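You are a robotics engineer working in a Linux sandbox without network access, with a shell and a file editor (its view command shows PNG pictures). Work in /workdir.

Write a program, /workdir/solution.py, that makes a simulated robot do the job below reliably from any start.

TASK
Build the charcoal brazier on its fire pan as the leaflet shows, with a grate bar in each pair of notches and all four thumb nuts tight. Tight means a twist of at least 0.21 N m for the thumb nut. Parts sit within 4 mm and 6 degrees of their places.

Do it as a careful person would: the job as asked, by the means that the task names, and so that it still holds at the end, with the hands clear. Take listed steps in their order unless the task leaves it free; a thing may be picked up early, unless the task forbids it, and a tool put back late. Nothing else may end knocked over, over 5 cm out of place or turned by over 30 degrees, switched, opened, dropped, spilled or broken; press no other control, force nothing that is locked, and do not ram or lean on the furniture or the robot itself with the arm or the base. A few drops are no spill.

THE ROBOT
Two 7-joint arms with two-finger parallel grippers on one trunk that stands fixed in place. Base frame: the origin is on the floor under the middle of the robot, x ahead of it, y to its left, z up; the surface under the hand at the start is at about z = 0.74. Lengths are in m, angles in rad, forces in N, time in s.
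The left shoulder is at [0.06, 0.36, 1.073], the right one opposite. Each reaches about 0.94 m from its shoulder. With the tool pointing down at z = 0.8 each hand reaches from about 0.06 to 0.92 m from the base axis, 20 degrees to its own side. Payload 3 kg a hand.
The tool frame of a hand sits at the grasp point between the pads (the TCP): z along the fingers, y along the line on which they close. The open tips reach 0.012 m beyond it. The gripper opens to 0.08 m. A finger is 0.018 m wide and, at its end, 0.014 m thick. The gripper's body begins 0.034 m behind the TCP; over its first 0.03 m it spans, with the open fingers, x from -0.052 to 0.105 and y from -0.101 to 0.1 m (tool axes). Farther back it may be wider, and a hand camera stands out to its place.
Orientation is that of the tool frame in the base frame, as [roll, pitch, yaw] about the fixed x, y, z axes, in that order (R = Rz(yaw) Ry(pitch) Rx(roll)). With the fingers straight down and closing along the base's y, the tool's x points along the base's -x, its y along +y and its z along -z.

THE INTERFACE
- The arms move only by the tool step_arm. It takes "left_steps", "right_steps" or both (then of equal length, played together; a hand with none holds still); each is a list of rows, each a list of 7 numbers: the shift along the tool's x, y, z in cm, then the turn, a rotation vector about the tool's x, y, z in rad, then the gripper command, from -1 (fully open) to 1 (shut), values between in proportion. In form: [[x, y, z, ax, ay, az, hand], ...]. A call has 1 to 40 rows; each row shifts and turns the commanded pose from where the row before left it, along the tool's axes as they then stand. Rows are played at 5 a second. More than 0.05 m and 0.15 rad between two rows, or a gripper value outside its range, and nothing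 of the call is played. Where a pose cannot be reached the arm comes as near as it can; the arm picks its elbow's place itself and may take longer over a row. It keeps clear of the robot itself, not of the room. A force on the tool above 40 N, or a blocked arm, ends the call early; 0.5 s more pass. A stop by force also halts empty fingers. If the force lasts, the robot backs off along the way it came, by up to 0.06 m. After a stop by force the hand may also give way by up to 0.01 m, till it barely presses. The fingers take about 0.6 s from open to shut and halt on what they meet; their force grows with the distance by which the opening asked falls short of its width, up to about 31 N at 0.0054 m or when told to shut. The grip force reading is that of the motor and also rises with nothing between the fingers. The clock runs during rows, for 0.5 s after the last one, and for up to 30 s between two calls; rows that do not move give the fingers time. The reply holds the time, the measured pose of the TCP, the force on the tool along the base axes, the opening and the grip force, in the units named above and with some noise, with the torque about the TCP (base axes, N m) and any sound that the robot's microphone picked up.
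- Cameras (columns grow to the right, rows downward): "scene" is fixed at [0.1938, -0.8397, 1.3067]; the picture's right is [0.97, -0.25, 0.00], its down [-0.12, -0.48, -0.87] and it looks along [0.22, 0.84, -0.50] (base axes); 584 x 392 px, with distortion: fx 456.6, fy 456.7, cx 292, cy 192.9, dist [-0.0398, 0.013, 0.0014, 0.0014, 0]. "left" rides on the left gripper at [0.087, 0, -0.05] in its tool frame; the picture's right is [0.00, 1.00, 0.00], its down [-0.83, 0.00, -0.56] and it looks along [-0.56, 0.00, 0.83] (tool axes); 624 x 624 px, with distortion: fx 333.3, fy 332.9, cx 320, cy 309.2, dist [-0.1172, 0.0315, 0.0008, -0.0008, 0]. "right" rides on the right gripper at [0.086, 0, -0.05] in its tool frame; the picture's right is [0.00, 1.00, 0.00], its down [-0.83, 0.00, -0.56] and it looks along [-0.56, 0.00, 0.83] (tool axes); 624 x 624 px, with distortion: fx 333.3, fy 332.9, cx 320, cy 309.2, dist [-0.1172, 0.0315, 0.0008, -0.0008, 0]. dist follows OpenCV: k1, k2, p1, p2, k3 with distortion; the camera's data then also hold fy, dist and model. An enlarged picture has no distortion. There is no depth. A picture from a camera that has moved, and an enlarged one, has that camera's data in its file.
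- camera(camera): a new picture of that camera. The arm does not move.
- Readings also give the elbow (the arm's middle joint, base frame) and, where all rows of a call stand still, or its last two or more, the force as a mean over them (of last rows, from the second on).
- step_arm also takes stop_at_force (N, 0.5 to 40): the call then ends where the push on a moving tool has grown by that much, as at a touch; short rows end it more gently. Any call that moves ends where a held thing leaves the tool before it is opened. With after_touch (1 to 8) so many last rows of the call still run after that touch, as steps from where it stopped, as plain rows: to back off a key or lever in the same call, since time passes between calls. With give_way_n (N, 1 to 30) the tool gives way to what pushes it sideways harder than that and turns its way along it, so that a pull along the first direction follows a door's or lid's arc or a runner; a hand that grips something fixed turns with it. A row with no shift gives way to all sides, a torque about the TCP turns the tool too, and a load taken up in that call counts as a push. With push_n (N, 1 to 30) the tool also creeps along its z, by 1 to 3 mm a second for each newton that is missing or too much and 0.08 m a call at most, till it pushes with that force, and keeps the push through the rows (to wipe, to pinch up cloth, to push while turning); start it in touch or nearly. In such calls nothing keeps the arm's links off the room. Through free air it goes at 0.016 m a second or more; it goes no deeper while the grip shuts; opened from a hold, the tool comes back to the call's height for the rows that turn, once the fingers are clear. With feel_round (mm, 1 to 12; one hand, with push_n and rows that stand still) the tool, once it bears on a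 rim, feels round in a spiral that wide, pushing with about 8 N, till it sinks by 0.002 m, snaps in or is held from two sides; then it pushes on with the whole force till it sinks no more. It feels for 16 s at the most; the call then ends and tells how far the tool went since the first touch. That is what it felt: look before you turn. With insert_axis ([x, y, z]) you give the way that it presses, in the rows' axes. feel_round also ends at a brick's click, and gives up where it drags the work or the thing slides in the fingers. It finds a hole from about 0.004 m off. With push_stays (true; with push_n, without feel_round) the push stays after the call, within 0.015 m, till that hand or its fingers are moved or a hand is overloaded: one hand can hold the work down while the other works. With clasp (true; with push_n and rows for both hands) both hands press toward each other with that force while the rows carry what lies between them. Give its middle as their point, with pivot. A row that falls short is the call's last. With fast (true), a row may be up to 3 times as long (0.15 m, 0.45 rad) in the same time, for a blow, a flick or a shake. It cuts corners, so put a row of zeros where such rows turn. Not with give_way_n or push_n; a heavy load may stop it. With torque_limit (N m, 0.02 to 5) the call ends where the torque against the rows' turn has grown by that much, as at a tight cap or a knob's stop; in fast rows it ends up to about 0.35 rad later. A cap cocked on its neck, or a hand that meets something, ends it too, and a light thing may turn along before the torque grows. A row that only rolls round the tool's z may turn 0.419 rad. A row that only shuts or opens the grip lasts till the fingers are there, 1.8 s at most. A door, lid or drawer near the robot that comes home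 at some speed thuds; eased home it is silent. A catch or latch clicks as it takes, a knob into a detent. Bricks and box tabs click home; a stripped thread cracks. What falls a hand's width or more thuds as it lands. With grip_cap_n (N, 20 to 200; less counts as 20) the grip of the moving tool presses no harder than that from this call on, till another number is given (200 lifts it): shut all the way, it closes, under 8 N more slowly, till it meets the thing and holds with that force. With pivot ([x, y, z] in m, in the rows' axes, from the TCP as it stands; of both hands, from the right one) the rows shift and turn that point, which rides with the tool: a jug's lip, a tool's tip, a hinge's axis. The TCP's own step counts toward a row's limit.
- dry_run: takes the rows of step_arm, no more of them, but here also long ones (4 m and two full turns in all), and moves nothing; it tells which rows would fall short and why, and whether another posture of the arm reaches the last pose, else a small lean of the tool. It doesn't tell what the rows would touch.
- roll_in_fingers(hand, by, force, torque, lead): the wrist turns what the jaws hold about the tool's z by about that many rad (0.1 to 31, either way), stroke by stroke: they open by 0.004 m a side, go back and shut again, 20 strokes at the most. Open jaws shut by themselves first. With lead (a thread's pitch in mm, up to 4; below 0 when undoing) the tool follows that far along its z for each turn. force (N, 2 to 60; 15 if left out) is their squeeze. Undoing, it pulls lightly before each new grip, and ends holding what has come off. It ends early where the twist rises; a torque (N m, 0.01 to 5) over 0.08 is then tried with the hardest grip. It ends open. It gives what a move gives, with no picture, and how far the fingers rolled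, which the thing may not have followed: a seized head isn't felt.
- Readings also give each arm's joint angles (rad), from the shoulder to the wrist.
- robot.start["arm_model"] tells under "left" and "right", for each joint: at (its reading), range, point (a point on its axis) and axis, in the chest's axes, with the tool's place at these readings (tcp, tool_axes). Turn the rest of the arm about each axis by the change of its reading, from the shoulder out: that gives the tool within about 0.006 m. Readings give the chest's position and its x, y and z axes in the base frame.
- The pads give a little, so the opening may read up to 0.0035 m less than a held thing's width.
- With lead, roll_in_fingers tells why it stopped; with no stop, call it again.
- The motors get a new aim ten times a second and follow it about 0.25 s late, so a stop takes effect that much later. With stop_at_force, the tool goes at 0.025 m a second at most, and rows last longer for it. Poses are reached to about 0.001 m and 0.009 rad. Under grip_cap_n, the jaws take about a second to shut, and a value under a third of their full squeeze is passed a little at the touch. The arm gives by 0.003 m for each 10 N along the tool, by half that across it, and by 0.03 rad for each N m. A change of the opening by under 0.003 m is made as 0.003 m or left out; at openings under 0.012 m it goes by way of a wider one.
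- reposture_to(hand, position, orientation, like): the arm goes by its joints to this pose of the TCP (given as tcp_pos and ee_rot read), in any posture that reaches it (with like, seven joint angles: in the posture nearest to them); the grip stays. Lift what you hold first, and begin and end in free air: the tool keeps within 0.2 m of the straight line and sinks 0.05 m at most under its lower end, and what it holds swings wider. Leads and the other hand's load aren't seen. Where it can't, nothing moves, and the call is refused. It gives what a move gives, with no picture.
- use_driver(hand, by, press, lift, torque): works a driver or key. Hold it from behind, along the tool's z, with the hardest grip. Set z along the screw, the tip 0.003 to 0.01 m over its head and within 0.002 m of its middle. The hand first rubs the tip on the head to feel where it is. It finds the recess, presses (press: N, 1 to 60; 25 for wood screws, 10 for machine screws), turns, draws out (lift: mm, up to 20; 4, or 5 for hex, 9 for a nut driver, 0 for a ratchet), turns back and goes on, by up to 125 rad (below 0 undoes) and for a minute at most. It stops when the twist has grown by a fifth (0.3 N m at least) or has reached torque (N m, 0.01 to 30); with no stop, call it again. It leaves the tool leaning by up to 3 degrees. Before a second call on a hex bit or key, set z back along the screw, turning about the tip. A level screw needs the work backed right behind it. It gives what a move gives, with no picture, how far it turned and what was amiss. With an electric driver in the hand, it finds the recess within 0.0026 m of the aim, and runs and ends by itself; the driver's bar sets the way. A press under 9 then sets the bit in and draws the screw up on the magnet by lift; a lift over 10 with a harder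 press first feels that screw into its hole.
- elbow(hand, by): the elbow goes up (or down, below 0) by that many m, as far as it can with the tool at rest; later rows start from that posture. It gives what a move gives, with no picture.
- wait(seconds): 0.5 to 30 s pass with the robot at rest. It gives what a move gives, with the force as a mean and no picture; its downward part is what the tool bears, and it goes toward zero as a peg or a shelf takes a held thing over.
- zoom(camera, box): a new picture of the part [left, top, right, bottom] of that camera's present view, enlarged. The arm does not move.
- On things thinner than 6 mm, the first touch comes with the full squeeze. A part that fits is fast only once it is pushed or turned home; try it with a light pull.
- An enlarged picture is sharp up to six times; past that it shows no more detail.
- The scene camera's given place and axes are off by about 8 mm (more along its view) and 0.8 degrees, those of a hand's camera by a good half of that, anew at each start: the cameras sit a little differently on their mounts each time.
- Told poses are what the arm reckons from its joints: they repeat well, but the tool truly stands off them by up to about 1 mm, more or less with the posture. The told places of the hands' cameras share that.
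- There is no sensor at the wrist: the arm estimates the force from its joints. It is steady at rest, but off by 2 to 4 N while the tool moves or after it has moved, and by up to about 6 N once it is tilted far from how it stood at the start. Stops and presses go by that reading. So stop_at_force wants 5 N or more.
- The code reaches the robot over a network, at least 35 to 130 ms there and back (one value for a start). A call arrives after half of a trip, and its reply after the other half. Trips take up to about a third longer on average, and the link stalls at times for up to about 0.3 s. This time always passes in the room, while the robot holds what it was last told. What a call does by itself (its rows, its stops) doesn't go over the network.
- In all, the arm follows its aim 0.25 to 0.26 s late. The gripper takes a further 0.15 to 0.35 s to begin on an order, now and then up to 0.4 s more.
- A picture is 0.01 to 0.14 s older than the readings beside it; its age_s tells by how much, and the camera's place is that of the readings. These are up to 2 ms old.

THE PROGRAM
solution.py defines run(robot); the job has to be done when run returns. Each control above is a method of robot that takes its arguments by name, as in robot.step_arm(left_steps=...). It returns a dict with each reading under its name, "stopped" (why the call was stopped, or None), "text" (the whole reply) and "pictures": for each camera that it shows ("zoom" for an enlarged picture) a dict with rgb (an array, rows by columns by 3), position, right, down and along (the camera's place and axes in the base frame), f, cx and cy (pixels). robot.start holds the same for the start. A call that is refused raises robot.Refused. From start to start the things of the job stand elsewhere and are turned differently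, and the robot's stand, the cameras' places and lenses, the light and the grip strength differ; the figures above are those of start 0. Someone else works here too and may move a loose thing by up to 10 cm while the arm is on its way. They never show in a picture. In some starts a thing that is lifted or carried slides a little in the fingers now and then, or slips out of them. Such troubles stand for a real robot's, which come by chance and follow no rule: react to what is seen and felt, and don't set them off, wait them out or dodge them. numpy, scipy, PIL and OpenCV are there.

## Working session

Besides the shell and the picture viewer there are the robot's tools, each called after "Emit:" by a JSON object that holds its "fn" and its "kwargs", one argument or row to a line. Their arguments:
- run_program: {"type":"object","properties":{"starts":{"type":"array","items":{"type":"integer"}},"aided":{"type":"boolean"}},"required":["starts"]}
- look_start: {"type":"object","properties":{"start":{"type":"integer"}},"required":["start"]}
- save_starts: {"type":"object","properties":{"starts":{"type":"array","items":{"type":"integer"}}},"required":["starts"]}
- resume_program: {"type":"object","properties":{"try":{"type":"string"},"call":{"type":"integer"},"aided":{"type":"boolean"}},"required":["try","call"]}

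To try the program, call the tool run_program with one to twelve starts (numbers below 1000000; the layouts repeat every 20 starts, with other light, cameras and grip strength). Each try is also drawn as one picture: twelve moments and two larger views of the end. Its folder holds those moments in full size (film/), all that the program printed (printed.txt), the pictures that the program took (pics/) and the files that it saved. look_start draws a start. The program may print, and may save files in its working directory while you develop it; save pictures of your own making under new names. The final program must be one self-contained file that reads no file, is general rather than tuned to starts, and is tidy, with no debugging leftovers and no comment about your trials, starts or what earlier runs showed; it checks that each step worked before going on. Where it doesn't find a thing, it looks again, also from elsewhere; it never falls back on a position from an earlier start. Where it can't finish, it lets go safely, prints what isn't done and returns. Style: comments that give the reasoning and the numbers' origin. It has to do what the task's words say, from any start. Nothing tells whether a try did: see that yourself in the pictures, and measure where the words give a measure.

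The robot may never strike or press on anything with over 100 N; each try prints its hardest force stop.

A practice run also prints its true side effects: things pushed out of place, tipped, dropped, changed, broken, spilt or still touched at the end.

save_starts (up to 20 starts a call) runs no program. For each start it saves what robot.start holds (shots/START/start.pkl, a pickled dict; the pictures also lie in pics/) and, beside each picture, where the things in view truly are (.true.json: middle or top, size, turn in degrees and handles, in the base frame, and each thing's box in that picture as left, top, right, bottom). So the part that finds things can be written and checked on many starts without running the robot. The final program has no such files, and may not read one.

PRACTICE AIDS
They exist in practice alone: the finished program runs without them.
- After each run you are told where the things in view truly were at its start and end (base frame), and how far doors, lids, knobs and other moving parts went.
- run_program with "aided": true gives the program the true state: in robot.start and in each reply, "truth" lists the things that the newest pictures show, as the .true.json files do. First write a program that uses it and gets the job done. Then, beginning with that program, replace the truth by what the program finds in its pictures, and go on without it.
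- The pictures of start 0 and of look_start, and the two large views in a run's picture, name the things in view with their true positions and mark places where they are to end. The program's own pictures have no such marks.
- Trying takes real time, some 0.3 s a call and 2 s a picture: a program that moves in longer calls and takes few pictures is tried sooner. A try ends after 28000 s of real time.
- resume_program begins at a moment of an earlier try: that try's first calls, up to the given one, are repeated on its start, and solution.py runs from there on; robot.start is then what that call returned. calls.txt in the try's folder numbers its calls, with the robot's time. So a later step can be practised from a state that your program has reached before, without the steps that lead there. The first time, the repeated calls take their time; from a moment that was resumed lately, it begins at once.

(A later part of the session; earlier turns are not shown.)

```bash
cd /workdir; sed -n 400,800p src/f_build.py
```

```text
        last = arm.approach(seat, entry + np.array([20, 13, 6]) * MM)
        force, torque = arm.force, arm.torque
        for height in np.arange(entry + 4.5 * MM, max(entry - 15 * MM, 4 * MM), -1.5 * MM):
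            target = shift(seat, [0, 0, height])
            arm.play(arm.rows([target], 0.01, start=last) + arm.still(2))
            last = target
            # The ends are some 0.11 m from the fingers. In free air the sum below scatters by up to 4 N.
            push, tipping = (arm.force - force) @ seat[:3, :3], (arm.torque - torque) @ seat[:3, 1] / 0.11
            if push[2] + abs(tipping) > 5.5:
                return 1 if push[0] + tipping > 0 else -1
        return 0

    def slot_in(self, seat, entry):
        """Bring a plate, bar or rail down into its seat. Their lead-ins catch an error of about 2 mm,
        so after a landing the next try lies that far to a side."""
        arm, way = self.arm, 0
        for along, across in ((0, 0), (1, 0), (-1, 0), (0, 1), (0, -1), (2, 0)):
            aim = seat @ pose(way * along * 1.7 * MM, across * 1.3 * MM)
            landed = self.probe(aim, entry)
            if not landed and arm.held.shape is RAIL:
                # The studs thicken below their threads, 8 mm above the rail's seat.
                return self.feel_home(aim, self.lower(aim, 0), 3 * MM)
            if not landed:
                # The force estimate of a moving arm may stop it for nothing, so it is given a second go.
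                return any(self.lower(aim, 0) < 5 * MM for _ in range(2))
            way = way or landed
            arm.rise(seat[2, 3] + entry + 20 * MM - arm.T[2, 3], stride=5 * MM)
        return False

    def release(self):
        arm = self.arm
        arm.held = None
        arm.grip(arm.opening + 10 * MM)
        arm.rise(0.06, stride=0.02)

    def set_down(self, T):
        """Set the held part on the table, or a plate back in the rack, by touch."""
        arm, shape = self.arm, self.arm.held.shape
        seat = T @ inv(arm.held.T)
        self.travel(shift(seat, [0, 0, 0.06]))
        # The rack's slots are 14 mm deep; a plate that lands beside its slot is tried a little to each side.
        for across in (0, 1.5, -1.5, 0) if shape in PLATES else (0,):
            aim = seat @ pose(0, across * MM)
            if self.lower(aim, 0.04, arm.approach(aim, [0.04])) < 8 * MM:
                break
        self.release()
        self.bench.loose.append(Thing(shape, T))

    def set_in(self, goal):
        """Bring the held part to a pose in the pan's frame; it is still held afterwards."""
        arm, shape = self.arm, self.arm.held.shape
        rest = THREAD if shape is NUT else 0
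        entry = HANDLING[shape].entry - rest
        insert = self.thread_on if shape in (POST, NUT) else self.slot_in
        for again in (False, True):
            if again:
                self.measure_pan(yaw_of(self.bench.pan.T @ goal))
            pan = self.bench.pan.T
            target = pan @ shift(goal, [0, 0, rest])
            # The part is measured beside the pan if the arm can get there, since it stands out best against the table.
            aside = pan[:2, :2] @ goal[:2, 3] * (1 / np.abs(goal[:2, 3] / BESIDE[0]).max() - 1)
            hover = shift(target @ inv(arm.held.T), [0, 0, entry + 0.04])
            if not self.visit(shift(hover, [*aside, 0])):
                self.travel(hover)
            self.measure_held()
            seat = target @ inv(arm.held.T)
            if room(hand_boxes(arm.opening)[6:], seat, cloud(self.bench.brazier())) < MM:
                raise Trouble(f"the {shape.name} has slid too far in the fingers")
            self.travel(shift(seat, [0, 0, entry + 0.036]))
            if insert(seat, entry):
                return
            arm.rise(seat[2, 3] + entry + 0.01 - arm.T[2, 3], stride=5 * MM)
        raise Trouble(f"the {shape.name} does not go into its place")

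    def reach_round(self, place, height):
        """Put the open fingers round a post or a nut that is on its stud, that far above its place.
        Returns whether there is room for that."""
        how = HANDLING[place.shape]
        # A nut is judged as if it stood on its thread, where the fingertips are clear of the rail.
        raised = Thing(place.shape, shift(place.T, [0, 0, THREAD * (place.shape is NUT)]))
        pan = self.bench.pan.T
        choice = self.choose([Thing(place.shape, pan @ raised.T)], raised)
        if not choice:
            return False
        turn = pose(yaw=yaw_of(inv(pan @ place.T) @ choice[0].T))
        self.measure_pan()
        pick = self.bench.pan.T @ shift(place.T, [0, 0, height]) @ turn @ how.grasp
        self.arm.asked = how.opening + 4 * MM  # so that a twisted post fits in as well
        self.travel(shift(pick, [0, 0, 0.05]))
        self.arm.approach(self.arm.levelled(pick), [0.04, 0.03, 0])
        return True

    # ------------------------------------------------------------ the nuts

    def holds_fast(self):
        """Turn the nut between the fingers with the hardest grip. While it follows, the opening
        stays that of its flats. Once it takes some 0.4 N m, the fingers ride over its corners,
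        which lie every 30 degrees and widen the opening by 0.7 mm."""
        arm, openings = self.arm, []
        arm.move(arm.T @ pose(yaw=0.5))
        arm.grip(0)
        for _ in range(12):
            openings.append(arm.opening)
            if openings[-1] - min(openings) > 0.45 * MM:
                break
            arm.play([[0, 0, 0, 0, 0, 0.09, 1]])
        arm.grip(HANDLING[NUT].opening)
        return openings[-1] - min(openings) > 0.45 * MM

    def screw_down(self, height):
        """Run down the nut that is between the fingers, that high above the rail, and tighten it."""
        arm, arm.held = self.arm, None
        to_go = 2 * np.pi * (height + MM) / PITCH
        for _ in range(16):
            reply = arm.roll(np.clip(to_go, 4, 31), TWIST)
            to_go -= reply["fingers rolled"]
            if arm.opening < HANDLING[NUT].width or to_go < -20:
                break
            if (reply["stopped"] or to_go < 4) and self.holds_fast():
                return arm.rise(0.04, stride=0.02)
        raise Trouble("the thumb nut does not come tight")

    def turn_over(self):
        """Pass the held nut to the other hand, which takes it from the far side and so has it the other way up.
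        The hands meet level and face to face, to one side of the brazier, with their fingers crossed."""
        how, giver = HANDLING[NUT], self.arm
        taker = next(arm for arm in self.arms if arm is not giver)
        y = self.bench.pan.at[1] - np.copysign(0.25, self.bench.pan.at[1])
        for arm, back in ((giver, 0), (taker, 0.1)):
            grasp = pose(0.5, y, CRUISE, 0, arm.sign * np.pi / 4, -arm.sign * np.pi / 2) @ how.grasp
            arm.swing(grasp @ pose(z=back), [0.3, 0, 0.1, 2.4, 1.85, 1.3, (arm.sign - 1) * np.pi / 4])
        taker.grip(how.opening)
        # Far from the pan the calibration is no better than the told poses.
        taker.move(taker.T @ inv(taker.told) @ grasp, stride=0.01)
        taker.grip(0)
        if how.holds(taker.opening):
            taker.held, taker.gripped = Thing(NUT, inv(how.grasp)), taker.opening
            self.arm, giver.held = taker, None
        idle = taker if self.arm is giver else giver
        idle.grip(how.opening)
        idle.move(idle.T @ pose(z=0.1), stride=0.02)
        idle.park()
        self.arm.unwind()

    # ------------------------------------------------------------ choosing, and making room

    def doubt(self, T):
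        """How often a part there was reached for in vain; twice as much counts if it was the same way round."""
        return sum(1 + (angle < 0.2) for distance, angle in (apart(T, miss) for miss in self.misses) if distance < 0.015)

    def ways(self, part, place, obstacles):
        """The ways to take a part with room for the hand and to set it in its place: (cost, arm, part,
        its pose, the place in the pan's frame), the last two turned as suits the wrist."""
        how, pan, found = HANDLING[part.shape], self.bench.pan.T, []
        # Folded up close to its foot, an arm has no room to swing the hand round a nut.
        swing = 1.3 if place.shape is NUT else 1
        for arm in self.arms:
            goal = min((place.T @ turn for turn in turns(part.shape)), key=lambda T: arm.strain(pan @ T @ how.grasp))
            for turn in turns(part.shape):
                pick = part.T @ turn @ how.grasp
                strain = max(arm.strain(pick), swing * arm.strain(pan @ goal @ how.grasp))
                gap = room(hand_boxes(how.opening), pick, obstacles) if strain < 1 else 0
                if gap > 2.5 * MM:
                    cost = strain + 3 * MM / gap + 0.15 * (arm is not self.arm) + 0.15 * self.doubt(part.T @ turn)
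                    found.append((cost, arm, part, part.T @ turn, goal))
        return found

    def choose(self, parts, place):
        """The easiest of these parts and its goal, with the arm for it at work; or None."""
        grasp = HANDLING[place.shape].grasp
        ways = [way for part in parts for way in self.ways(part, place, self.bench.obstacles(part))]
        # A part that was dropped onto the brazier is in the way of the others, so it goes first.
        for _, arm, part, T, goal in sorted(ways, key=lambda way: way[0] - (way[2].at[2] > TABLE_Z + 0.1))[:12]:
            if self.can_visit(arm, T @ grasp, self.bench.pan.T @ goal @ grasp):
                part.T = T
                return part, goal
        return None

    def free_spots(self, part, grasp, stance, suits):
        """Poses on the table, the nearest and easiest first, where the arm can put a part and that suit."""
        arm, half = self.arm, part.shape.half
        # All but a post will still lie there when the walls are up.
        obstacles = cloud(self.bench.things(but=part, finished=part.shape.kind is not POST))
        spots = [pose(x, y, TABLE_Z, yaw) @ stance for x in np.arange(0.31, 0.72, 0.03)
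                 for y in np.arange(*self.bench.ground[:, 1], 0.03) for yaw in np.arange(8) * np.pi / 4]
        for T in sorted(spots, key=lambda T: arm.strain(T @ grasp) + apart(T, part.T)[0]):
            if (arm.strain(T @ grasp) < 0.9 and self.bench.bears(Thing(part.shape, T))
                    and room([np.array([-half, half])], T, obstacles) > 25 * MM
                    and room(hand_boxes(HANDLING[part.shape].opening), T @ grasp, obstacles) > 8 * MM and suits(T, obstacles)):
                yield T

    def shunt(self, part, grasps, stance, suits):
        """Move a part by one of the grasps to a spot that suits, where it is to rest as stance says
        (its pose at the origin). Returns whether there was a way."""
        obstacles, boxes = self.bench.obstacles(part), hand_boxes(HANDLING[part.shape].opening)
        grasps = [grasp for grasp in grasps if room(boxes, part.T @ grasp, obstacles) > 4 * MM]
        for arm in sorted(self.arms, key=lambda arm: arm.strain(part.T)):
            for grasp in [grasp for grasp in grasps if arm.strain(part.T @ grasp) < 1.15][:16]:
                if self.can_visit(arm, part.T @ grasp):
                    for spot in itertools.islice(self.free_spots(part, grasp, stance, suits), 8):
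                        if self.can_visit(arm, part.T @ grasp, spot @ grasp):
                            self.take(part, grasp)
                            self.set_down(spot)
                            return True
        return False

    def handy(self, part, place, obstacles):
        return any(way[0] < 1.2 for way in self.ways(part, place, obstacles))

    def bring_out(self, part, place):
        """Move a part that is cramped, or out of the fitting arm's reach, to a better spot."""
        return self.shunt(part, rough_grasps(part.shape), pose(z=part.shape.half[2]),
                          lambda T, obstacles: self.handy(Thing(part.shape, T), place, obstacles))

    def stand_up(self, fallen, place):
        """Stand a fallen post on either end; where the leaning hand has no room, lay it down elsewhere first."""
        for turn in turns(FALLEN):
            fallen.T = fallen.T @ turn
            if self.shunt(fallen, [LEANING], pose(z=POST.half[2]) @ inv(TOPPLED),
                          lambda T, obstacles: self.handy(Thing(POST, T @ TOPPLED), place, obstacles)):
                self.bench.loose[-1] = Thing(POST, self.bench.loose[-1].T @ TOPPLED)
                return True
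        leanings = [turn @ LEANING for turn in turns(FALLEN)]
        return self.shunt(fallen, rough_grasps(FALLEN), pose(z=FALLEN.half[2]),
                          lambda T, obstacles: self.leeway(Thing(FALLEN, T), leanings, obstacles, 0.7) > 8 * MM)

    def leeway(self, part, grasps, obstacles, strain=1):
        """The most room that the hand has at any of these grasps that an arm can reach with that strain."""
        boxes, picks = hand_boxes(HANDLING[part.shape].opening), [part.T @ grasp for grasp in grasps]
        return max([0] + [room(boxes, T, obstacles) for T in picks if any(arm.strain(T) < strain for arm in self.arms)])

    def push(self, part):
        """Where a part lies hard by another or right at an arm's foot, the hand cannot get across it.
        Push it to where it lies better; returns whether there was a way."""
        obstacles, boxes = self.bench.obstacles(part), hand_boxes(4 * MM)

        def ease(motion):
            # Room counts up to 10 mm, the distance from an arm's foot up to 0.33 m.
            pushed = Thing(part.shape, motion @ part.T)
            return (20 * min(self.leeway(pushed, rough_grasps(part.shape), obstacles), 10 * MM)
                    + min(0.33, *(arm.radius(pushed.T) for arm in self.arms)))

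        def slides_freely(motions):
            gaps = [room(part.shape.boxes, motion @ part.T, obstacles) for motion in motions]
            return min(gaps) > min(4 * MM, gaps[0] - MM) and self.bench.bears(Thing(part.shape, motions[-1] @ part.T))

        now = ease(np.eye(4))
        choices = [(ease(motions[-1]), motions, starts) for motions, starts in strokes(part) if slides_freely(motions)]
        paths = [[motion @ start for motion in motions] for then, motions, starts in sorted(choices, key=lambda c: -c[0])
                 for start in starts if then > now + 0.01]
        for arm in sorted(self.arms, key=lambda arm: arm.radius(part.T)):
            for path in paths:
                if (arm.strain(path[0]) < 1.3 and room(boxes, path[0], cloud([part])) > 3 * MM
                        and all(room(boxes, T, obstacles) > 4 * MM for T in path) and self.can_visit(arm, path[0], path[-1])):
                    self.stroke(part, path)
                    return True
        return False

    def stroke(self, part, path):
        arm, before = self.arm, part.T
        arm.asked = 30 * MM
        self.travel(shift(path[0], [0, 0, 0.1]))
        self.relocate(part, 8 * MM)
        path = [arm.levelled(part.T @ inv(before) @ T) for T in path]
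        arm.asked = 4 * MM
        arm.approach(path[0], [0.03, 0])
        # A stroke that is cut short still helps; the survey tells how much.
        arm.play(arm.rows(path[1:], 5 * MM), stop_at_force=12)
        arm.move(shift(arm.T, [*(path[0] - path[-1])[:2, 3] / 10, 0.05]), stride=0.02)
        self.survey()

    def make_room(self, again):
        """Move away what the finished walls would keep the hand from."""
        if again:
            self.recover()
        now, then = cloud(self.bench.fixtures()), cloud(self.bench.fixtures(finished=True))
        for part in [part for part in self.bench.loose if part.shape.kind in (BAR, RAIL, NUT) and self.doubt(part.T) < 3]:
            plain = [turn @ HANDLING[part.shape].grasp for turn in turns(part.shape)]
            if any(self.leeway(part, grasps, then) < min(6 * MM, self.leeway(part, grasps, now))
                   for grasps in (plain, rough_grasps(part.shape))):
                self.bring_out(part, next(place for place in PLACES if place.shape is part.shape.kind))

    def pick_for(self, place):
        """Choose a loose part for a place, after moving one to where it can be taken if need be."""
        for _ in range(5):
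            parts = [part for part in self.bench.loose if part.shape.kind is place.shape and part.shape is not FALLEN]
            choice = self.choose(parts, place)
            if choice:
                return choice
            fallen = [part for part in self.bench.loose if part.shape is FALLEN]
            if place.shape in PLATES or not (
                    any(self.bring_out(part, place) for part in parts)
                    or any(self.stand_up(part, place) for part in fallen)
                    or any(self.push(part) for part in parts + fallen)):
                break
        raise Trouble(f"no {place.shape.name} was found that can be taken")

    # ------------------------------------------------------------ the job

    def put_back(self):
        """Return the held part to where it came from or, if this arm cannot, to a free spot."""
        shape, grasp = self.arm.held.shape, inv(self.arm.held.T)
        spots = [self.origin @ turn for turn in turns(shape)]
        if shape not in PLATES:
            spots += itertools.islice(self.free_spots(Thing(shape, self.origin), grasp, pose(z=shape.half[2]),
                                                      lambda T, obstacles: True), 4)
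        obstacles, boxes = cloud(self.bench.things()), hand_boxes(HANDLING[shape].opening)
        self.set_down(next((T for T in spots if room(boxes, T @ grasp, obstacles) > 2 * MM and self.plan(T @ grasp)), self.origin))

    def free_hand(self):
        """Let go, draw the hand up out of the work and go home."""
        arm = self.arm
        if arm.held:
            self.put_back()
        if arm.asked == 0:
            arm.grip(arm.opening + 10 * MM)
        arm.rise(LOW + 0.07 - arm.T[2, 3], stride=0.01)
        arm.unwind()

    def recover(self):
        """Get the hand free and find out anew where everything is."""
        arm = self.arm
        self.free_hand()
        try:
            self.measure_pan()
        except Trouble:
            self.find_pan()
            self.measure_pan()
        self.survey()
        self.use(arm)

    def square_posts(self):
        """A plate that catches may twist the posts on their studs; the shutting fingers turn them back."""
        for place in PLACES[:4]:
            post = self.inspect(place)
            if post and misplacement(post, place)[1] > np.radians(2.5) and self.reach_round(place, 0):
                self.arm.grip(0)
                self.release()

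    def fit_part(self, place, stray):
        """Set a part in its place: the stray one that lies there badly, else a loose one."""
        shape = place.shape
        if stray and shape is NUT:
            height = max(0, stray.at[2] - place.at[2])
            if not self.reach_round(place, height):
                raise Trouble("the thumb nut cannot be reached on its stud")
            return self.screw_down(height)
        choice = self.choose([Thing(shape, self.bench.pan.T @ stray.T)], place) if stray else self.pick_for(place)
        if not choice:
            raise Trouble(f"the {shape.name} lies badly and cannot be taken again")
        part, goal = choice
        # The pan is measured with the hand turned as it will be, so that most of the arm's errors cancel.
        self.measure_pan(yaw_of(self.bench.pan.T @ goal))
        self.take(part, HANDLING[shape].grasp)
        if part.shape is UPTURNED:
            self.turn_over()
            raise Trouble("the thumb nut lay upside down")
        self.set_in(goal)
        return self.screw_down(THREAD) if shape is NUT else self.release()

    def build_in(self, place, again):
        found = None
        if again:
            self.recover()
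            if place.shape in PLATES:
                self.square_posts()
            found = self.inspect(place)
        if found:
            # The survey may have taken the same part for a loose one.
            middle = apply(self.bench.pan.T, found.at)
            self.bench.loose = [part for part in self.bench.loose if np.linalg.norm(part.at - middle) > 0.02]
        # A nut may look right and yet not be tight.
        if not sits_well(found, place) or place.shape is NUT:
            self.fit_part(place, found)
            found = self.inspect(place)
        if not sits_well(found, place):
            raise Trouble(f"the {place.shape.name} does not sit in its place")
        self.bench.note_built(found, self.origin)

    def withdraw(self, again):
        """Leave the table with empty hands."""
        self.free_hand()
        for arm in self.arms:
            arm.unwind()

    def persist(self, step, *arguments):
        """Do a step, and do it again after a mishap; returns whether it worked out."""
        for attempt in range(TRIES):
            try:
                step(*arguments, again=attempt > 0)
                return True
            except (Trouble, self.robot.Refused) as trouble:
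                print(f"Setback: {trouble}.")
        return False
```

```bash
cd /workdir; cat src/b_vision.py src/d_find.py src/e_bench.py src/y_run.py
```

```text
# ---------------------------------------------------------------- seeing

def edge_field(rgb, blur):
    """The direction of the edges in a picture as (cos, sin) of the doubled angle. Taken from
    the logarithm of the colours and saturating at a step of some 10 %, it is nearly the same
    in sun and shade, and it averages to zero over grain."""
    image = np.log(cv2.GaussianBlur(rgb.astype(np.float32), (0, 0), blur) + 20)
    gx, gy = cv2.Sobel(image, -1, 1, 0) / 8, cv2.Sobel(image, -1, 0, 1) / 8
    xx, yy, xy = (gx * gx).sum(2), (gy * gy).sum(2), (gx * gy).sum(2)
    return np.dstack([xx - yy, 2 * xy]) / (xx + yy + (0.04 / max(blur, 1)) ** 2)[..., None]


def doubled(tangents):
    """What edge_field shows on an edge that runs along these directions of the picture."""
    u, v = tangents[..., 0], tangents[..., 1]
    return np.stack([v * v - u * u, -2 * u * v], -1) / (u * u + v * v + 1e-12)[..., None]


def sample(image, uv):
    uv = np.clip(uv, -9, 9999).astype(np.float32)
    return cv2.remap(image, uv[..., 0], uv[..., 1], cv2.INTER_LINEAR, borderMode=cv2.BORDER_REPLICATE)


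class View:
    """A picture of a hand's camera, with where the camera truly was."""

    def __init__(self, picture, arm):
        self.rgb, self.arm = picture["rgb"], arm
        self.f = np.array([picture["f"], picture.get("fy", picture["f"])])
        self.centre = np.array([picture["cx"], picture["cy"]])
        self.dist = picture.get("dist")
        self.told = np.eye(4)
        axes = np.array([picture[key] for key in ("right", "down", "along")]).T
        self.told[:3, :3], self.told[:3, 3] = Rotation.from_matrix(axes).as_matrix(), picture["position"]
        self.told_hand, self.joint_axes, self.opening = arm.told, arm.joint_axes(), arm.opening
        self.fields = {}
        self.correct(arm.errors)

    def correct(self, errors):
        """Apply a calibration: six errors of the camera's mount, then those of the arm."""
        arm_error = nudge(errors[6:] @ self.joint_axes)
        self.T, self.hand = arm_error @ self.told @ nudge(errors[:6]), arm_error @ self.told_hand
        self.eye = self.T[:3, 3]

    def project(self, points):
        local = (points - self.eye) @ self.T[:3, :3]
        depth = np.maximum(local[..., 2], 1e-3)
        x, y = np.clip(local[..., 0] / depth, -2, 2), np.clip(local[..., 1] / depth, -2, 2)
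        if self.dist is not None:
            k1, k2, p1, p2, k3 = self.dist
            r2 = x * x + y * y
            k = 1 + r2 * (k1 + r2 * (k2 + r2 * k3))
            x, y = (x * k + 2 * p1 * x * y + p2 * (r2 + 2 * x * x),
                    y * k + p1 * (r2 + 2 * y * y) + 2 * p2 * x * y)
        return np.stack([x, y], -1) * self.f + self.centre

    def scale(self, points):
        """Pixels to the metre at these points."""
        return self.f[0] / np.maximum((points - self.eye) @ self.T[:3, 2], 1e-3)

    def shows(self, points, screens=()):
        """Which points lie in the picture, hidden neither by the hand nor by the screens."""
        uv = self.project(points)
        seen = np.all((uv > 4) & (uv < np.array(self.rgb.shape[1::-1]) - 5), axis=-1)
        back = inv(self.hand)
        local, eye = apply(back, points), apply(back, self.eye)
        for bounds in hand_boxes(self.opening)[:7]:
            seen &= ~box_hides(local, eye, bounds + [[-MM], [MM]])
        for thing in screens:
            seen &= ~thing.hides(points, self.eye)
        return seen

    def field(self, blur):
        blur = 2 ** (round(2 * np.log2(max(blur, 0.7))) / 2)
        if blur not in self.fields:
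            self.fields[blur] = edge_field(self.rgb, blur)
        return self.fields[blur]

    def edges_of(self, shape, T, screens=()):
        """The edge samples of a thing that this picture should show, in the thing's frame."""
        edges = shape.seen_from(apply(inv(T), self.eye))
        return edges[self.shows(apply(T, edges[:, :3]), screens)]

    def trace(self, edges, poses):
        """Where edge samples fall in the picture, and their directions there, for a stack of poses."""
        R, p = np.swapaxes(poses[..., :3, :3], -1, -2), poses[..., None, :3, 3]
        points = edges[:, :3] @ R + p
        uv = self.project(points)
        return uv, self.project(points + edges[:, 3:] @ R * 1e-4) - uv

    def agreement(self, edges, poses, blur):
        """For each pose and sample: 1 where the picture has an edge that way, about 0 by chance."""
        uv, along = self.trace(edges, poses)
        field = self.field(blur * np.median(self.scale(apply(poses[0], edges[:, :3]))))
        return (sample(field, uv) * doubled(along)).sum(-1)

    def nearest_edges(self, edges, T, reach):
        """For each sample the strongest edge within reach across it: its pixel, normal and weight."""
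        uv, along = self.trace(edges, T)
        normal = along[:, ::-1] * [1, -1] / (np.linalg.norm(along, axis=1)[:, None] + 1e-12)
        span = np.maximum(reach * self.scale(apply(T, edges[:, :3])), 1.5)
        steps = np.linspace(-1.2, 1.2, 25)
        image = np.log(cv2.GaussianBlur(self.rgb.astype(np.float32), (0, 0), max(0.7, np.median(span) / 8)) + 20)
        profile = sample(image, uv[:, None] + normal[:, None] * (span[:, None] * steps)[..., None])
        slope = np.linalg.norm(profile[:, 2:] - profile[:, :-2], axis=2)
        best = (np.sqrt(slope) * np.exp(-0.5 * steps[1:-1] ** 2)).argmax(1).clip(2, 20)
        around = best[:, None] + np.arange(-2, 3)
        peak = np.take_along_axis(slope, around, 1) ** 2 + 1e-12
        offset = (peak * steps[1:-1][around]).sum(1) / peak.sum(1) * span
        return uv + normal * offset[:, None], normal, np.minimum(np.sqrt(peak.sum(1)) / 0.08, 1)


def fit(views, shape, T, freedom, screens=(), about=None, step=MM):
    """Fit a thing's edges to pictures. freedom gives how far it may be off in each of x, y, z
    and the turns about them, in the frame about (its own, if none is given). A grid search
    with that step finds the place, least squares on the edges refines it. Returns the pose
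    and how well its edges agree with the pictures, from about 0 to 1."""
    about = T if about is None else about
    inside, freedom = inv(about) @ T, np.array(freedom, float)
    free = np.flatnonzero(freedom)
    lever = np.linalg.norm(apply(inside, shape.edges[:, :3]), axis=1).mean()
    unit = np.r_[np.ones(3), np.full(3, 1 / lever)]

    def posed(x):
        full = np.zeros(np.shape(x)[:-1] + (6,))
        full[..., free] = x * unit[free]
        return about @ nudge(full) @ inside

    def visible(at):
        pairs = [(view, view.edges_of(shape, at, screens)) for view in views]
        return [(view, edges) for view, edges in pairs if len(edges) >= 3]

    x, span = np.zeros(len(free)), freedom[free] / unit[free]
    while True:
        # Where the grid would be too large, a coarser one is searched first.
        coarse = max(step, (np.prod(2 * span + step) / 6000) ** (1 / len(free)))
        counts = np.ceil(span / coarse)
        grid = x + np.array(list(itertools.product(*[np.arange(-n, n + 1) for n in counts]))) * coarse
        pairs = visible(posed(x))
        if not pairs:
            return T, 0.0
        poses = posed(grid)
        thin = 1 + sum(len(edges) for _, edges in pairs) // 250
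        x = grid[sum(view.agreement(edges[::thin], poses, coarse / 2).sum(1) for view, edges in pairs).argmax()]
        if coarse <= step:
            break
        span = np.minimum(span, 2 * coarse)

    for reach in (1.5 * step, step, 0.6 * step):
        at = posed(x)
        found = [(view, edges, *view.nearest_edges(edges, at, reach), view.scale(apply(at, edges[:, :3])))
                 for view, edges in visible(at)]

        def misfit(trial, start=x, found=found):
            trial_pose = posed(trial)
            rows = [((view.project(apply(trial_pose, edges[:, :3])) - pixel) * normal).sum(1) * weight / scale
                    for view, edges, pixel, normal, weight, scale in found]
            return np.concatenate(rows + [0.2 * (trial - start)]) / reach

        x = least_squares(misfit, x, bounds=(x - 2 * reach, x + 2 * reach), loss="cauchy", f_scale=0.25,
                          x_scale=MM, max_nfev=12).x
    return posed(x), score(views, shape, posed(x), screens, step / 3)


def score(views, shape, T, screens=(), blur=MM / 3):
    """How well the pictures agree with a thing at that pose, from about 0 to 1."""
    pairs = [(view, view.edges_of(shape, T, screens)) for view in views]
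    marks = [view.agreement(edges, T[None], blur)[0] for view, edges in pairs if len(edges) >= 3]
    return float(np.concatenate(marks).mean()) if marks else 0.0


class Plan:
    """Pictures rectified onto a level plane and merged. Edges that truly lie at that height
    fall together, all others fade."""

    def __init__(self, views, z, low, high, pixel):
        self.low, self.pixel = np.array(low, float), pixel
        xs, ys = np.arange(low[0], high[0], pixel), np.arange(low[1], high[1], pixel)
        points = np.dstack(np.meshgrid(xs, ys) + (np.full((len(ys), len(xs)), z),))
        self.field, total = np.zeros(points.shape[:2] + (2,), np.float32), np.full(points.shape[:2], 1e-3, np.float32)
        for view in views:
            sparse = points[::4, ::4]
            rays = sparse - view.eye
            # Steep, near views show the most.
            weight = view.shows(sparse) * (rays[..., 2] / np.linalg.norm(rays, axis=2)) ** 4
            weight = cv2.resize(cv2.erode(weight.astype(np.float32), np.ones((3, 3))), points.shape[1::-1])
            blur = max(0.01, 0.4 * pixel * view.f[0] / (view.eye[2] - z) - 0.4)
            flat = sample(cv2.GaussianBlur(view.rgb, (0, 0), blur), view.project(points))
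            self.field += edge_field(flat, 0.7) * weight[..., None]
            total += weight
        self.field /= total[..., None]

    def matches(self, edges, yaws, count, spacing):
        """The best places for a level outline, as (x, y, yaw), no two within spacing."""
        best, best_yaw = np.full(self.field.shape[:2], -1.0), np.zeros(self.field.shape[:2])
        for yaw in yaws:
            R = pose(yaw=yaw)[:2, :2]
            spots = edges[:, :2] @ R.T / self.pixel
            middle = np.ceil(np.abs(spots).max(0)).astype(int) + 1
            corner, rest = np.floor(spots).astype(int) + middle, spots % 1
            kernel = np.zeros((*(2 * middle[::-1] + 1), 2), np.float32)
            for du, dv in itertools.product((0, 1), repeat=2):
                share = np.abs(1 - du - rest[:, 0]) * np.abs(1 - dv - rest[:, 1]) / len(edges)
                np.add.at(kernel, (corner[:, 1] + dv, corner[:, 0] + du), doubled(edges[:, 3:5] @ R.T) * share[:, None])
            match = sum(cv2.filter2D(self.field[..., i], -1, kernel[..., i], borderType=cv2.BORDER_CONSTANT) for i in (0, 1))
            best_yaw[match > best] = yaw
            best = np.maximum(best, match)
        places = []
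        for _ in range(count):
            v, u = np.unravel_index(best.argmax(), best.shape)
            places.append((*(self.low + np.array([u, v]) * self.pixel), best_yaw[v, u]))
            spread = pose(yaw=best_yaw[v, u])[:2, :2] @ (np.array([[1, 1, -1, -1], [1, -1, -1, 1]]) * np.array(spacing)[:, None])
            cv2.fillConvexPoly(best, np.round(spread.T / self.pixel + [u, v]).astype(np.int32), -1.0)
        return places


# ---------------------------------------------------------------- finding things

BENCH = (0.15, -0.68), (0.92, 0.75)  # the part of the table that the arms can work on
SEEN = 0.5  # true parts score 0.6 to 0.9, chance matches up to 0.4
FAINT = 0.35  # the same limit for large outlines, which chance matches far worse


def tint_error(views, thing):
    """How far the colour along a thing's middle line is from its kind's."""
    points = apply(thing.T, np.linspace(-0.8, 0.8, 30)[:, None] * [thing.shape.half[0], 0, 0])
    colours = [sample(view.rgb, view.project(points)[None])[0][view.shows(points)] for view in views]
    colours = np.log(np.vstack(colours) + 5.0)
    if len(colours) == 0:
        return 0.0
    return np.linalg.norm(np.median(colours[:, [0, 2]] - colours[:, [1]], axis=0) - thing.shape.tint)


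def search(views, shape, stance, screens):
    """The likeliest places, with their scores, of a thing that rests as stance says (its pose
    at x = y = yaw = 0). Its top outline proposes places, a fit of all its edges judges them."""
    edges = moved(shape.edges, stance)
    level = edges[np.abs(edges[:, 5]) < 0.1]
    top = np.median(level[level[:, 2] > level[:, 2].max() - 3.5 * MM, 2])
    outline = level[np.abs(level[:, 2] - top) < MM]
    half = np.abs(outline[:, :2]).max(axis=0)
    pixel = 1.5 * MM if half.max() < 0.06 else 2 * MM
    turn = 1.3 * pixel / half.max()
    yaws = np.arange(0, shape.period, turn) if shape.period else [0]
    found = []
    # There are four of a kind at the most; three times as many proposals allow for chance matches.
    for x, y, yaw in Plan(views, top, *BENCH, pixel).matches(outline, yaws, 13, np.maximum(half / 2, 4 * MM)):
        place = pose(x, y, 0, yaw)
        freedom = [max(2 * MM, half[0] / 15), 2 * MM, 0, 0, 0, turn if shape.period else 0]
        T, mark = fit(views, shape, place @ stance, freedom, screens, about=place, step=1.5 * MM)
        thing = Thing(shape, T)
        if shape.tint is not None:
            # Sun and sky shift a tint by up to 0.15; a shadow on the yellow table is 0.3 off grey.
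            mark -= max(0, tint_error(views, thing) - 0.15)
        if not any(screen.touches(thing, -3 * MM) for screen in screens):
            found.append((mark, thing))
    kept = []
    for mark, thing in sorted(found, key=lambda pair: -pair[0]):
        if not any(thing.touches(other, 2 * MM) for _, other in kept):
            kept.append((mark, thing))
    return kept


def fit_held(views, shape, T, slide):
    """Fit a part in the fingers, given its expected pose in the hand's frame. The fingers centre it
    across to within the calibration's 1.5 mm; along them it may have slid or pivoted by slide."""
    hand = views[0].hand
    T = hand @ T
    if shape.end is None:
        T, _ = fit(views, shape, T, [slide, 1.5 * MM, slide, 0, 0, 0], about=hand, step=0.6 * MM)
        if slide > 3 * MM:
            T, _ = fit(views, shape, T, [slide, 0, slide, 0, slide / 0.04, 0], about=hand, step=0.6 * MM)
        freedom = [MM / 4, MM / 4, MM / 4, 0.005, 0.005, 0.005 if shape.period else 0]
        T, mark = fit(views, shape, T, freedom, about=hand, step=0.5 * MM)
        return inv(hand) @ T, mark
    # The long edges of the top tell all but the place along them. The end under the camera tells
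    # that, and is fitted by itself so as not to be outvoted.
    lengthwise = shape.edges[np.abs(shape.edges[:, 3]) > 0.999]
    ridge = shape.with_edges(lengthwise[np.isclose(lengthwise[:, 2], np.median(lengthwise[lengthwise[:, 2] > 0, 2]))])
    T, _ = fit(views, ridge, T, [0, 1.5 * MM, slide, 0, 0, 0.01], about=hand, step=0.4 * MM)
    T, side_mark = fit(views, ridge, T, [0, MM / 4, slide, 0, slide / 0.05, 0.003], about=hand, step=0.3 * MM)
    T, end_mark = fit(views, shape.with_edges(shape.end), T, [slide + 2 * MM, 0, 0, 0, 0, 0], step=0.3 * MM)
    return inv(hand) @ T, min(side_mark, end_mark)


# A part rests on the table or, if it was dropped, maybe on the pan or the rack, on the walls and the grate, or on a rail.
LEVELS = np.array([0, 23, 108.5, 122]) * MM


def cloud(things):
    return np.vstack([np.zeros((0, 3))] + [apply(thing.T, thing.shape.skin) for thing in things])


def room(boxes, T, points):
    """The least distance between boxes at a pose and a cloud of points, up to 40 mm."""
    points = apply(inv(T), points)
    near = points[box_distance(points, np.array([np.min(boxes, axis=(0, 1)), np.max(boxes, axis=(0, 1))])) < 0.04]
    return min(box_distance(near, bounds).min(initial=0.04) for bounds in boxes)


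class Bench:
    """What is known to stand where."""

    def __init__(self):
        self.pan = self.leaflet = self.rack = None
        self.loose = []
        self.built = []  # with their poses in the pan's frame
        self.slots = list(SLOTS)  # those whose plate is not built in yet
        self.ground = np.zeros((0, 2))  # two corners of the stretch of table on which things were seen to stand

    def brazier(self, finished=False):
        parts = PLACES if finished else self.built
        return [self.pan] + studs_of(self.pan) + [Thing(part.shape, self.pan.T @ part.T) for part in parts]

    def fixtures(self, finished=False):
        return (self.brazier(finished) if self.pan else []) + list(filter(None, (self.leaflet, self.rack)))

    def things(self, but=None, finished=False):
        return self.fixtures(finished) + [thing for thing in self.loose if thing is not but]

    def obstacles(self, part):
        """What could be in the way of a hand at a part: all else that stands higher than its underside."""
        points = cloud(self.things(but=part))
        return points[points[:, 2] > part.at[2] - part.shape.half[2] + 2 * MM]

    def missing(self, kind):
        """How many parts of a kind are neither built in nor found."""
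        return sum(place.shape is kind for place in PLACES) - sum(part.shape.kind is kind for part in self.built + self.loose)

    def bears(self, thing):
        """Whether the table is known to reach under the middle half of a thing, so that it cannot fall off."""
        points = apply(thing.T, thing.shape.skin / 2)[:, :2]
        return np.all((points > self.ground[0] - 0.01) & (points < self.ground[1] + 0.01))

    def could_lie(self, thing):
        """Whether a thing that seems to lie above the table rests on something and is not a built part over again."""
        twins = [part for part in self.brazier() if part.shape is thing.shape.kind]
        return (any(thing.touches(support, 3 * MM) for support in self.fixtures())
                and all(apart(part.T, thing.T)[0] > 0.02 for part in twins))

    def note_built(self, part, origin):
        self.built.append(part)
        if part.shape in (WIND, SIDE):
            emptied = min(self.slots, key=lambda slot: apart(self.rack.T @ slot[1], origin)[0])
            self.slots = [slot for slot in self.slots if slot is not emptied]

    def find_plates(self, views):
        """The rack with the plates that are still in it. Their thin edges are easily missed, so the
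        rack's last place is tried as well."""
        screens, stack = self.brazier(), group("rack", [(RACK, np.eye(4))] + self.slots, RACK.period)
        places = [(thing.T, mark) for mark, thing in search(views, stack, pose(z=TABLE_Z), screens) if mark > FAINT]
        if self.rack:
            places.append(fit(views, stack, self.rack.T, [5 * MM, 5 * MM, 0, 0, 0, 0.05], screens, step=1.5 * MM))
        if not places:
            return []
        self.rack = Thing(RACK, max(places, key=lambda pair: pair[1])[0])
        plates = [Thing(shape, self.rack.T @ T) for shape, T in self.slots]
        return [plate for plate in plates if score(views, plate.shape, plate.T, screens + [self.rack] + plates, MM / 2) > 0.2]

    def update(self, views):
        """Find everything but the pan in pictures of the whole table."""
        # The leaflet is read from the robot's side, so it stands somewhere behind the pan.
        foot = pose(self.pan.at[0] + 0.25, self.pan.at[1], TABLE_Z)
        T, mark = fit(views, LEAFLET, foot @ LEAFLET_STANCE, [0.12, 0.22, 0, 0, 0, 0.4], about=foot, step=3 * MM)
        if mark > FAINT:
            self.leaflet = Thing(LEAFLET, T)
        self.loose = self.find_plates(views) if self.slots else []
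        for level, shape in itertools.product(LEVELS, (POST, FALLEN, RAIL, BAR, NUT, UPTURNED)):
            if self.missing(shape.kind):
                found = search(views, shape, pose(z=TABLE_Z + level + shape.half[2]), self.things())
                found = [thing for mark, thing in found if mark > SEEN and (level == 0 or self.could_lie(thing))]
                self.loose += found[:self.missing(shape.kind)]
        points = np.vstack([self.ground, cloud(self.loose + [self.pan])[:, :2]])
        self.ground = np.array([points.min(axis=0), points.max(axis=0)])


def run(robot):
    builder = Builder(robot)
    if builder.persist(builder.prepare) and builder.persist(builder.make_room):
        for place in PLACES:
            if not builder.persist(builder.build_in, place):
                break
    if not builder.persist(builder.withdraw):
        print("Not done: the hand could not be got clear of the table.")
    left = [place.shape.name for place in PLACES[len(builder.bench.built):]]
    if left:
        print("Not done. Still to be built in:", ", ".join(f"{left.count(name)} x {name}" for name in dict.fromkeys(left)))
    else:
        print("The brazier is built and its four nuts are tight.")
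```

```bash
cd /workdir; cat src/z_dev.py src/z_run1.py; cat build.sh lg.sh off.py tmp/ed.py tmp/sl.py
```

```text
# ---- development hooks
import re, pickle, time, os, sys, traceback
import warnings; warnings.simplefilter('ignore')
np.set_printoptions(precision=4, suppress=True, linewidth=200)
_gf=[0]; _log=open('dbg.txt','w'); _n=[0]; _B=[None]; _calls=[0]
_p0=print
def dbg(*a): _p0(f'[{_calls[0]}]',*a,file=_log,flush=True)
def p6(T): return np.r_[T[:3,3]*1000,np.degrees(angles(T))].round(1)
def dump(view): return dict(view.__dict__, arm=view.arm.side, fields={})
_fit=fit
def fit(views,shape,T,freedom,screens=(),about=None,step=MM):
    R,m=_fit(views,shape,T,freedom,screens,about,step)
    who=sys._getframe(1).f_code.co_name
    if who=='<genexpr>': who='relocate'
    quiet=who in ('sight_stud','fit_held')
    if who=='sight_stud' and sys._getframe(2).f_code.co_name!='calibrate': _marks.append(round(m,2))
    if who not in ('search','update','fit_held') and not (who=='sight_stud' and sys._getframe(2).f_code.co_name=='calibrate'):
        _n[0]+=1; A=T if about is None else about
        if not quiet: dbg(f'  fit#{_n[0]}',who,shape.name,f'{m:.2f}',p6(inv(A)@R@inv(T)@A))
        ims=[]
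        for v in views[:3]:
            im=((v.rgb/255.)**0.75*255).astype(np.uint8); e=v.edges_of(shape,R,screens)
            for u,w in v.project(apply(R,e[:,:3])): cv2.circle(im,(int(u*16),int(w*16)),16,(0,255,255),-1,cv2.LINE_AA,4)
            ims.append(im)
        cv2.imwrite(f'fit{_n[0]:03d}.jpg',np.hstack(ims)[:,:,::-1])
        if m<0.6 or who=='inspect': pickle.dump(([dump(v) for v in views],shape.name,T,freedom,[(s.shape.name,s.T) for s in screens],about,step,R,m),open(f'fit{_n[0]:03d}.pkl','wb'))
    return R,m
class Spy:
    def __init__(s,r): s.r=r; s.start=r.start; s.Refused=r.Refused
    def __getattr__(s,k):
        f=getattr(s.r,k)
        def g(**kw):
            r=f(**kw); _calls[0]+=1
            if k=='step_arm' and _B[0] and _B[0].arm: _gf[0]=r.get(_B[0].arm.side+'_grasp_force')
            if k=='dry_run':
                if 'every row' not in r['text']: dbg('  dry',sys._getframe(4).f_code.co_name,re.sub(r' hand would fall short| \(1 is at the shoulder\)','',r['text'])[:130])
            elif k not in ('camera','zoom'):
                a=_B[0].arm.side if _B[0] and _B[0].arm else 'left'
                if (r['stopped'] and 'changed by as much' not in r['stopped']) or k not in ('step_arm','wait','reposture_to') or 'push_n' in kw or 'sound' in r['text'] or 'short' in r['text'] or 'leant' in r['text'] or 'heard' in r['text']:
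                    t=' '.join(l for l in r['text'].split('\n') if not l.startswith(('left_','right_','chest','time_s')))
                    t=re.sub(r'(left|right) joints allow a turn[^\]]*\]','',t).replace("the force on the tool changed by as much as was asked; the commanded pose now lies on the row's line, as far along as the tool got",'FORCE')
                    dbg('  ',k,a,'p',np.array(r[a+'_tcp_pos']),'F',r[a+'_contact_force'],'w',r[a+'_width'],'|',t[:330])
            if r.get('truth') and k=='camera':
                _B[0].truth=r['truth']; a=_B[0].arm
                if a and a.held:
                    c=[t for t in r['truth'] if t['name'].split()[-1]==a.held.shape.name.split()[-1] and np.linalg.norm(t['centre']-a.T[:3,3])<0.08]
                    if c: dbg('  true in hand',(apply(inv(a.told),c[0]['centre'])*1000).round(1),'tilt',c[0].get('tilt'))
            return r
        return g
def traced(cls,name,after=None):
    f=getattr(cls,name)
    def g(s,*a,**k):
        t0=time.process_time()
        try: r=f(s,*a,**k)
        except Trouble as e: dbg(name,'TROUBLE',e); raise
        dbg(name,*(after(s,r,*a) if after else ()),f'{time.process_time()-t0:.0f}s')
        return r
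    setattr(cls,name,g)
traced(Builder,'calibrate',lambda s,r:(s.arm.side,p6(s.bench.pan.T),(s.arm.errors*1000).round(1)))
traced(Bench,'update',lambda s,r,v:([(t.shape.name[:7],*(t.at[:2]*1000).round().astype(int).tolist()) for t in s.loose],))
traced(Builder,'take',lambda s,r,p,g:(s.arm.side,p.shape.name,p6(p.T)[[0,1,3]],'w',s.arm.opening,'g',_gf[0],'F',s.arm.force,'q',s.arm.joints.round(1)))
_off=[]
def _lo(s,r,*a):
    o=list(_off); _off.clear(); return (round(r*1000,1),o,p6(inv(a[0])@s.arm.T),s.arm.force)
traced(Builder,'lower',_lo)
traced(Builder,'inspect',lambda s,r,*a:(r and p6(inv(a[0].T)@r.T),))
traced(Builder,'holds_fast',lambda s,r,*a:(r,))
traced(Builder,'shunt',lambda s,r,*a:(r,a[0].shape.name,p6(a[0].T)))
traced(Builder,'push',lambda s,r,*a:(r,p6(a[0].T)))
traced(Builder,'stroke',lambda s,r,*a:(p6(a[1][0]),p6(a[1][-1])))
traced(Builder,'set_down',lambda s,r,*a:(p6(a[0]),))
traced(Builder,'set_in')
traced(Builder,'probe',lambda s,r,*a:(r,round((s.arm.T[2,3]-a[0][2,3])*1000,1),s.arm.force))
traced(Builder,'stand_up',lambda s,r,*a:(r,p6(a[0].T)))
traced(Builder,'reach_round',lambda s,r,*a:(r,))
traced(Arm,'unwind',lambda s,r:(s.side,))
traced(Builder,'pick_for')
traced(Builder,'turn_over',lambda s,r,*a:(s.arm.side,s.arm.opening))
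traced(Builder,'detours',lambda s,r,*a:([[(T[:2,3]*1000).round().tolist() for T in w] for w in r[:1]],len(r)))
traced(Builder,'find_pan',lambda s,r,*a:(p6(s.bench.pan.T),))

_rows=Arm.rows
def rows(s,targets,*a,**k):
    s.aim=targets[-1]; return _rows(s,targets,*a,**k)
Arm.rows=rows
_play=Arm.play
def play(s,rows,**o):
    r=_play(s,rows,**o)
    if VERBOSE and s.held and sys._getframe(2).f_code.co_name=='approach': _off.append(p6(inv(s.aim)@s.T)[:2].tolist())
    return r
Arm.play=play
VERBOSE=False
SHAPES={x.name:x for x in (POST,WIND,SIDE,BAR,RAIL,NUT,STUD,PAN,RACK,LEAFLET,FALLEN,UPTURNED)}
def _th(t): return None if t is None else (t.shape.name,t.T)
def _un(t): return None if t is None else Thing(SHAPES[t[0]],t[1])
def checkpoint(b):
    e=b.bench
    pickle.dump(dict(start={k:b.robot.start[k] for k in ('arm_model','chest position')},arms=[(a.errors,a.asked,b.pan_for.get(a)) for a in b.arms],arm=b.arms.index(b.arm),
      ground=e.ground,bench=([_th(t) for t in (e.pan,e.leaflet,e.rack)],[_th(t) for t in e.loose],[_th(t) for t in e.built],[i for i,x in enumerate(SLOTS) if any(x is y for y in e.slots)])),open(f'ck{_calls[0]}.pkl','wb'))
    dbg('checkpoint',len(e.built))
def resumed(robot):
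    folder,call,*real=open('/workdir/resume.txt').read().replace('recover','').split(); _calls[0]=int((real or [call])[0])
    d=pickle.load(open(f'/workdir/runs/{folder}/ck{call}.pkl','rb'))
    spy=Spy(robot); spy.start={**robot.start,**d['start']}
    b=Builder(spy); _B[0]=b
    for a,(er,asked,pan) in zip(b.arms,d['arms']): a.errors,a.asked,b.pan_for[a]=er,asked,pan
    b.arm=b.arms[d['arm']]; e=b.bench; x,l,bu,sl=d['bench']
    e.pan,e.leaflet,e.rack=[_un(t) for t in x]; e.loose=[_un(t) for t in l]; e.built=[_un(t) for t in bu]; e.slots=[SLOTS[i] for i in sl]
    P=np.vstack([apply(t.T,t.shape.skin)[:,:2] for t in e.loose+[e.pan]]); e.ground=d.get('ground',np.array([P.min(0),P.max(0)]))
    return b
def begin(robot):
    if robot.start['time_s']>1: return resumed(robot)
    b=Builder(Spy(robot)); _B[0]=b; b.persist(b.prepare); b.arm.read(b.robot.wait(seconds=0.5)); checkpoint(b); return b

_marks=[]
def _pm(s,r,*a):
    m=list(_marks); _marks.clear(); return (p6(s.bench.pan.T)[[0,1,3]],m,f'#{_n[0]}')
traced(Builder,'measure_pan',_pm)
_fh=fit_held
def fit_held(views,shape,T,slide):
    R,m=_fh(views,shape,T,slide); _n[0]+=1
    dbg(f'  fit#{_n[0]} held',f'{m:.2f}',p6(T)[[0,2]],'->',p6(R))
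    ims=[]
    for v in views:
        im=((v.rgb/255.)**0.75*255).astype(np.uint8); e=v.edges_of(shape,v.hand@R)
        for u,w in v.project(apply(v.hand@R,e[:,:3])): cv2.circle(im,(int(u*16),int(w*16)),16,(0,255,255),-1,cv2.LINE_AA,4)
        ims.append(im)
    cv2.imwrite(f'fit{_n[0]:03d}.jpg',np.hstack(ims)[:,:,::-1])
    pickle.dump(([dump(v) for v in views],shape.name,T,slide,[],None,None,R,m),open(f'fit{_n[0]:03d}.pkl','wb'))
    return R,m

_grip=Arm.grip
def grip(s,o):
    r=_grip(s,o); return r
_print=print
def print(*a,**k):
    if 'file' not in k: dbg('PRINT',*a)
    _print(*a,**k)
def run(robot):
    try:
        b=begin(robot)
        if robot.start['time_s']>1 and 'recover' in open('/workdir/resume.txt').read(): b.recover()
        if not b.bench.built: b.persist(b.make_room)
        for place in PLACES[len(b.bench.built):STOP]:
            if not b.persist(b.build_in,place): print('FAILED'); break
            b.arm.read(b.robot.wait(seconds=0.5)); checkpoint(b)
        b.persist(b.withdraw); print('END',len(b.bench.built))
    except Exception: print(traceback.format_exc()[-900:])
STOP=18
#!/bin/bash
cd /workdir; cat src/[a-y]_*.py $1 > solution.py; python3 -c "import ast;ast.parse(open('solution.py').read())"; wc -l solution.py
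#!/bin/bash
# lg.sh run [from-call] [to-call] [width]
awk -v n=${2:-0} -v m=${3:-99999} '{c=$1; gsub(/[\[\]]/,"",c); if (c+0>=n && c+0<=m) print}' runs/$1/dbg.txt | grep -v "relocate\|fit#.* inspect\|update\|pick_for [0-9]\|set_in [0-9]\|checkpoint\|PRINT" | sed 's/  */ /g; s/\[ /[/g; s/ [0-9]*s$//; s/ q \[.*//; s/stopped in row . (.* hand): //; s/the force on the tool changed by.*/FORCE/; s/the [a-z]* tool went since the first touch/went/' | cut -c1-${4:-170}
from dev import *
import time
class R:
    Refused=Exception
    def __init__(s,n): s.start=pickle.load(open(f'shots/{n}/start.pkl','rb'))
def mk(run,ck,n):
    b=Builder(R(n)); b.bench,_=loadck(run,ck); e=b.bench
    P=np.vstack([apply(t.T,t.shape.skin)[:,:2] for t in e.loose+[e.pan]]); e.ground=np.array([P.min(0),P.max(0)])
    def cv(arm,*sp): b.arm=arm; return all(arm.radius(T)>0.2 and arm.radius(T)<0.83 and not arm.crowds(T) for T in sp)
    b.can_visit=cv
    b.take=lambda p,g:(print('   take',b.arm.side,p.shape.name,p6(p.T),p6(g)),e.loose.remove(p),setattr(b,'sh',p.shape))
    b.set_down=lambda T:(print('   set',p6(T)),e.loose.append(Thing(b.sh,T)))
    b.stroke=lambda p,path:print('   stroke',b.arm.side,p6(p.T),p6(path[0]),p6(path[-1]))
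    return b
if __name__=='__main__':
  for n,ck in ((0,132),(1,136),(3,136),(4,121),(6,136),(11,132),(13,136),(14,136)):
    b=mk(f'026_start{n}',ck,n); t=time.time(); print(n,b.bench.ground.ravel(),b.bench.pan.at); b.make_room(False); print('  t',round(time.time()-t,1))
import re
def sub(f,a,b,n=1):
    s=open('src/'+f).read(); assert s.count(a)>=1,(f,a); assert n==0 or s.count(a)==n,(f,a,s.count(a)); open('src/'+f,'w').write(s.replace(a,b))
import glob,re,numpy as np
G={'post':(0,-40),'vented':(18,-38),'notched':(-2,-38),'grate':(35,-7),'top':(14,-10.5),'thumb':(0,-8)}
n={}
for f in sorted(glob.glob('runs/0[23]*/dbg.txt')):
    cur=None
    for l in open(f):
        m=re.search(r'\] take (left|right) (\w+)',l)
        if m: cur=m.group(2); seen=[]; n[cur]=n.get(cur,0)+1
        if 'TROUBLE' in l and 'slipped' in l and re.search(r'\] (take|set_in|set_down) ',l): print(f[5:-8],l.split()[0],'DROP',l.split()[1],l.split('the ')[1][:7]); cur=None
        m=re.search(r'true in hand \[(.*?)\] tilt (\w+)',l)
        if m and cur in G:
            v=np.array(m.group(1).split(),float); d=np.array([v[0]-G[cur][0],v[2]-G[cur][1]]); t=m.group(2)
            if (abs(d[0])>3.2 or abs(d[1])>2.5 or (t!='None' and int(t)>1)) and not any(np.abs(d-s).max()<1.5 for s in seen): seen.append(d); print(f[5:-8],l.split()[0],cur,d.round(1),'tilt',t)
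print(n)
```

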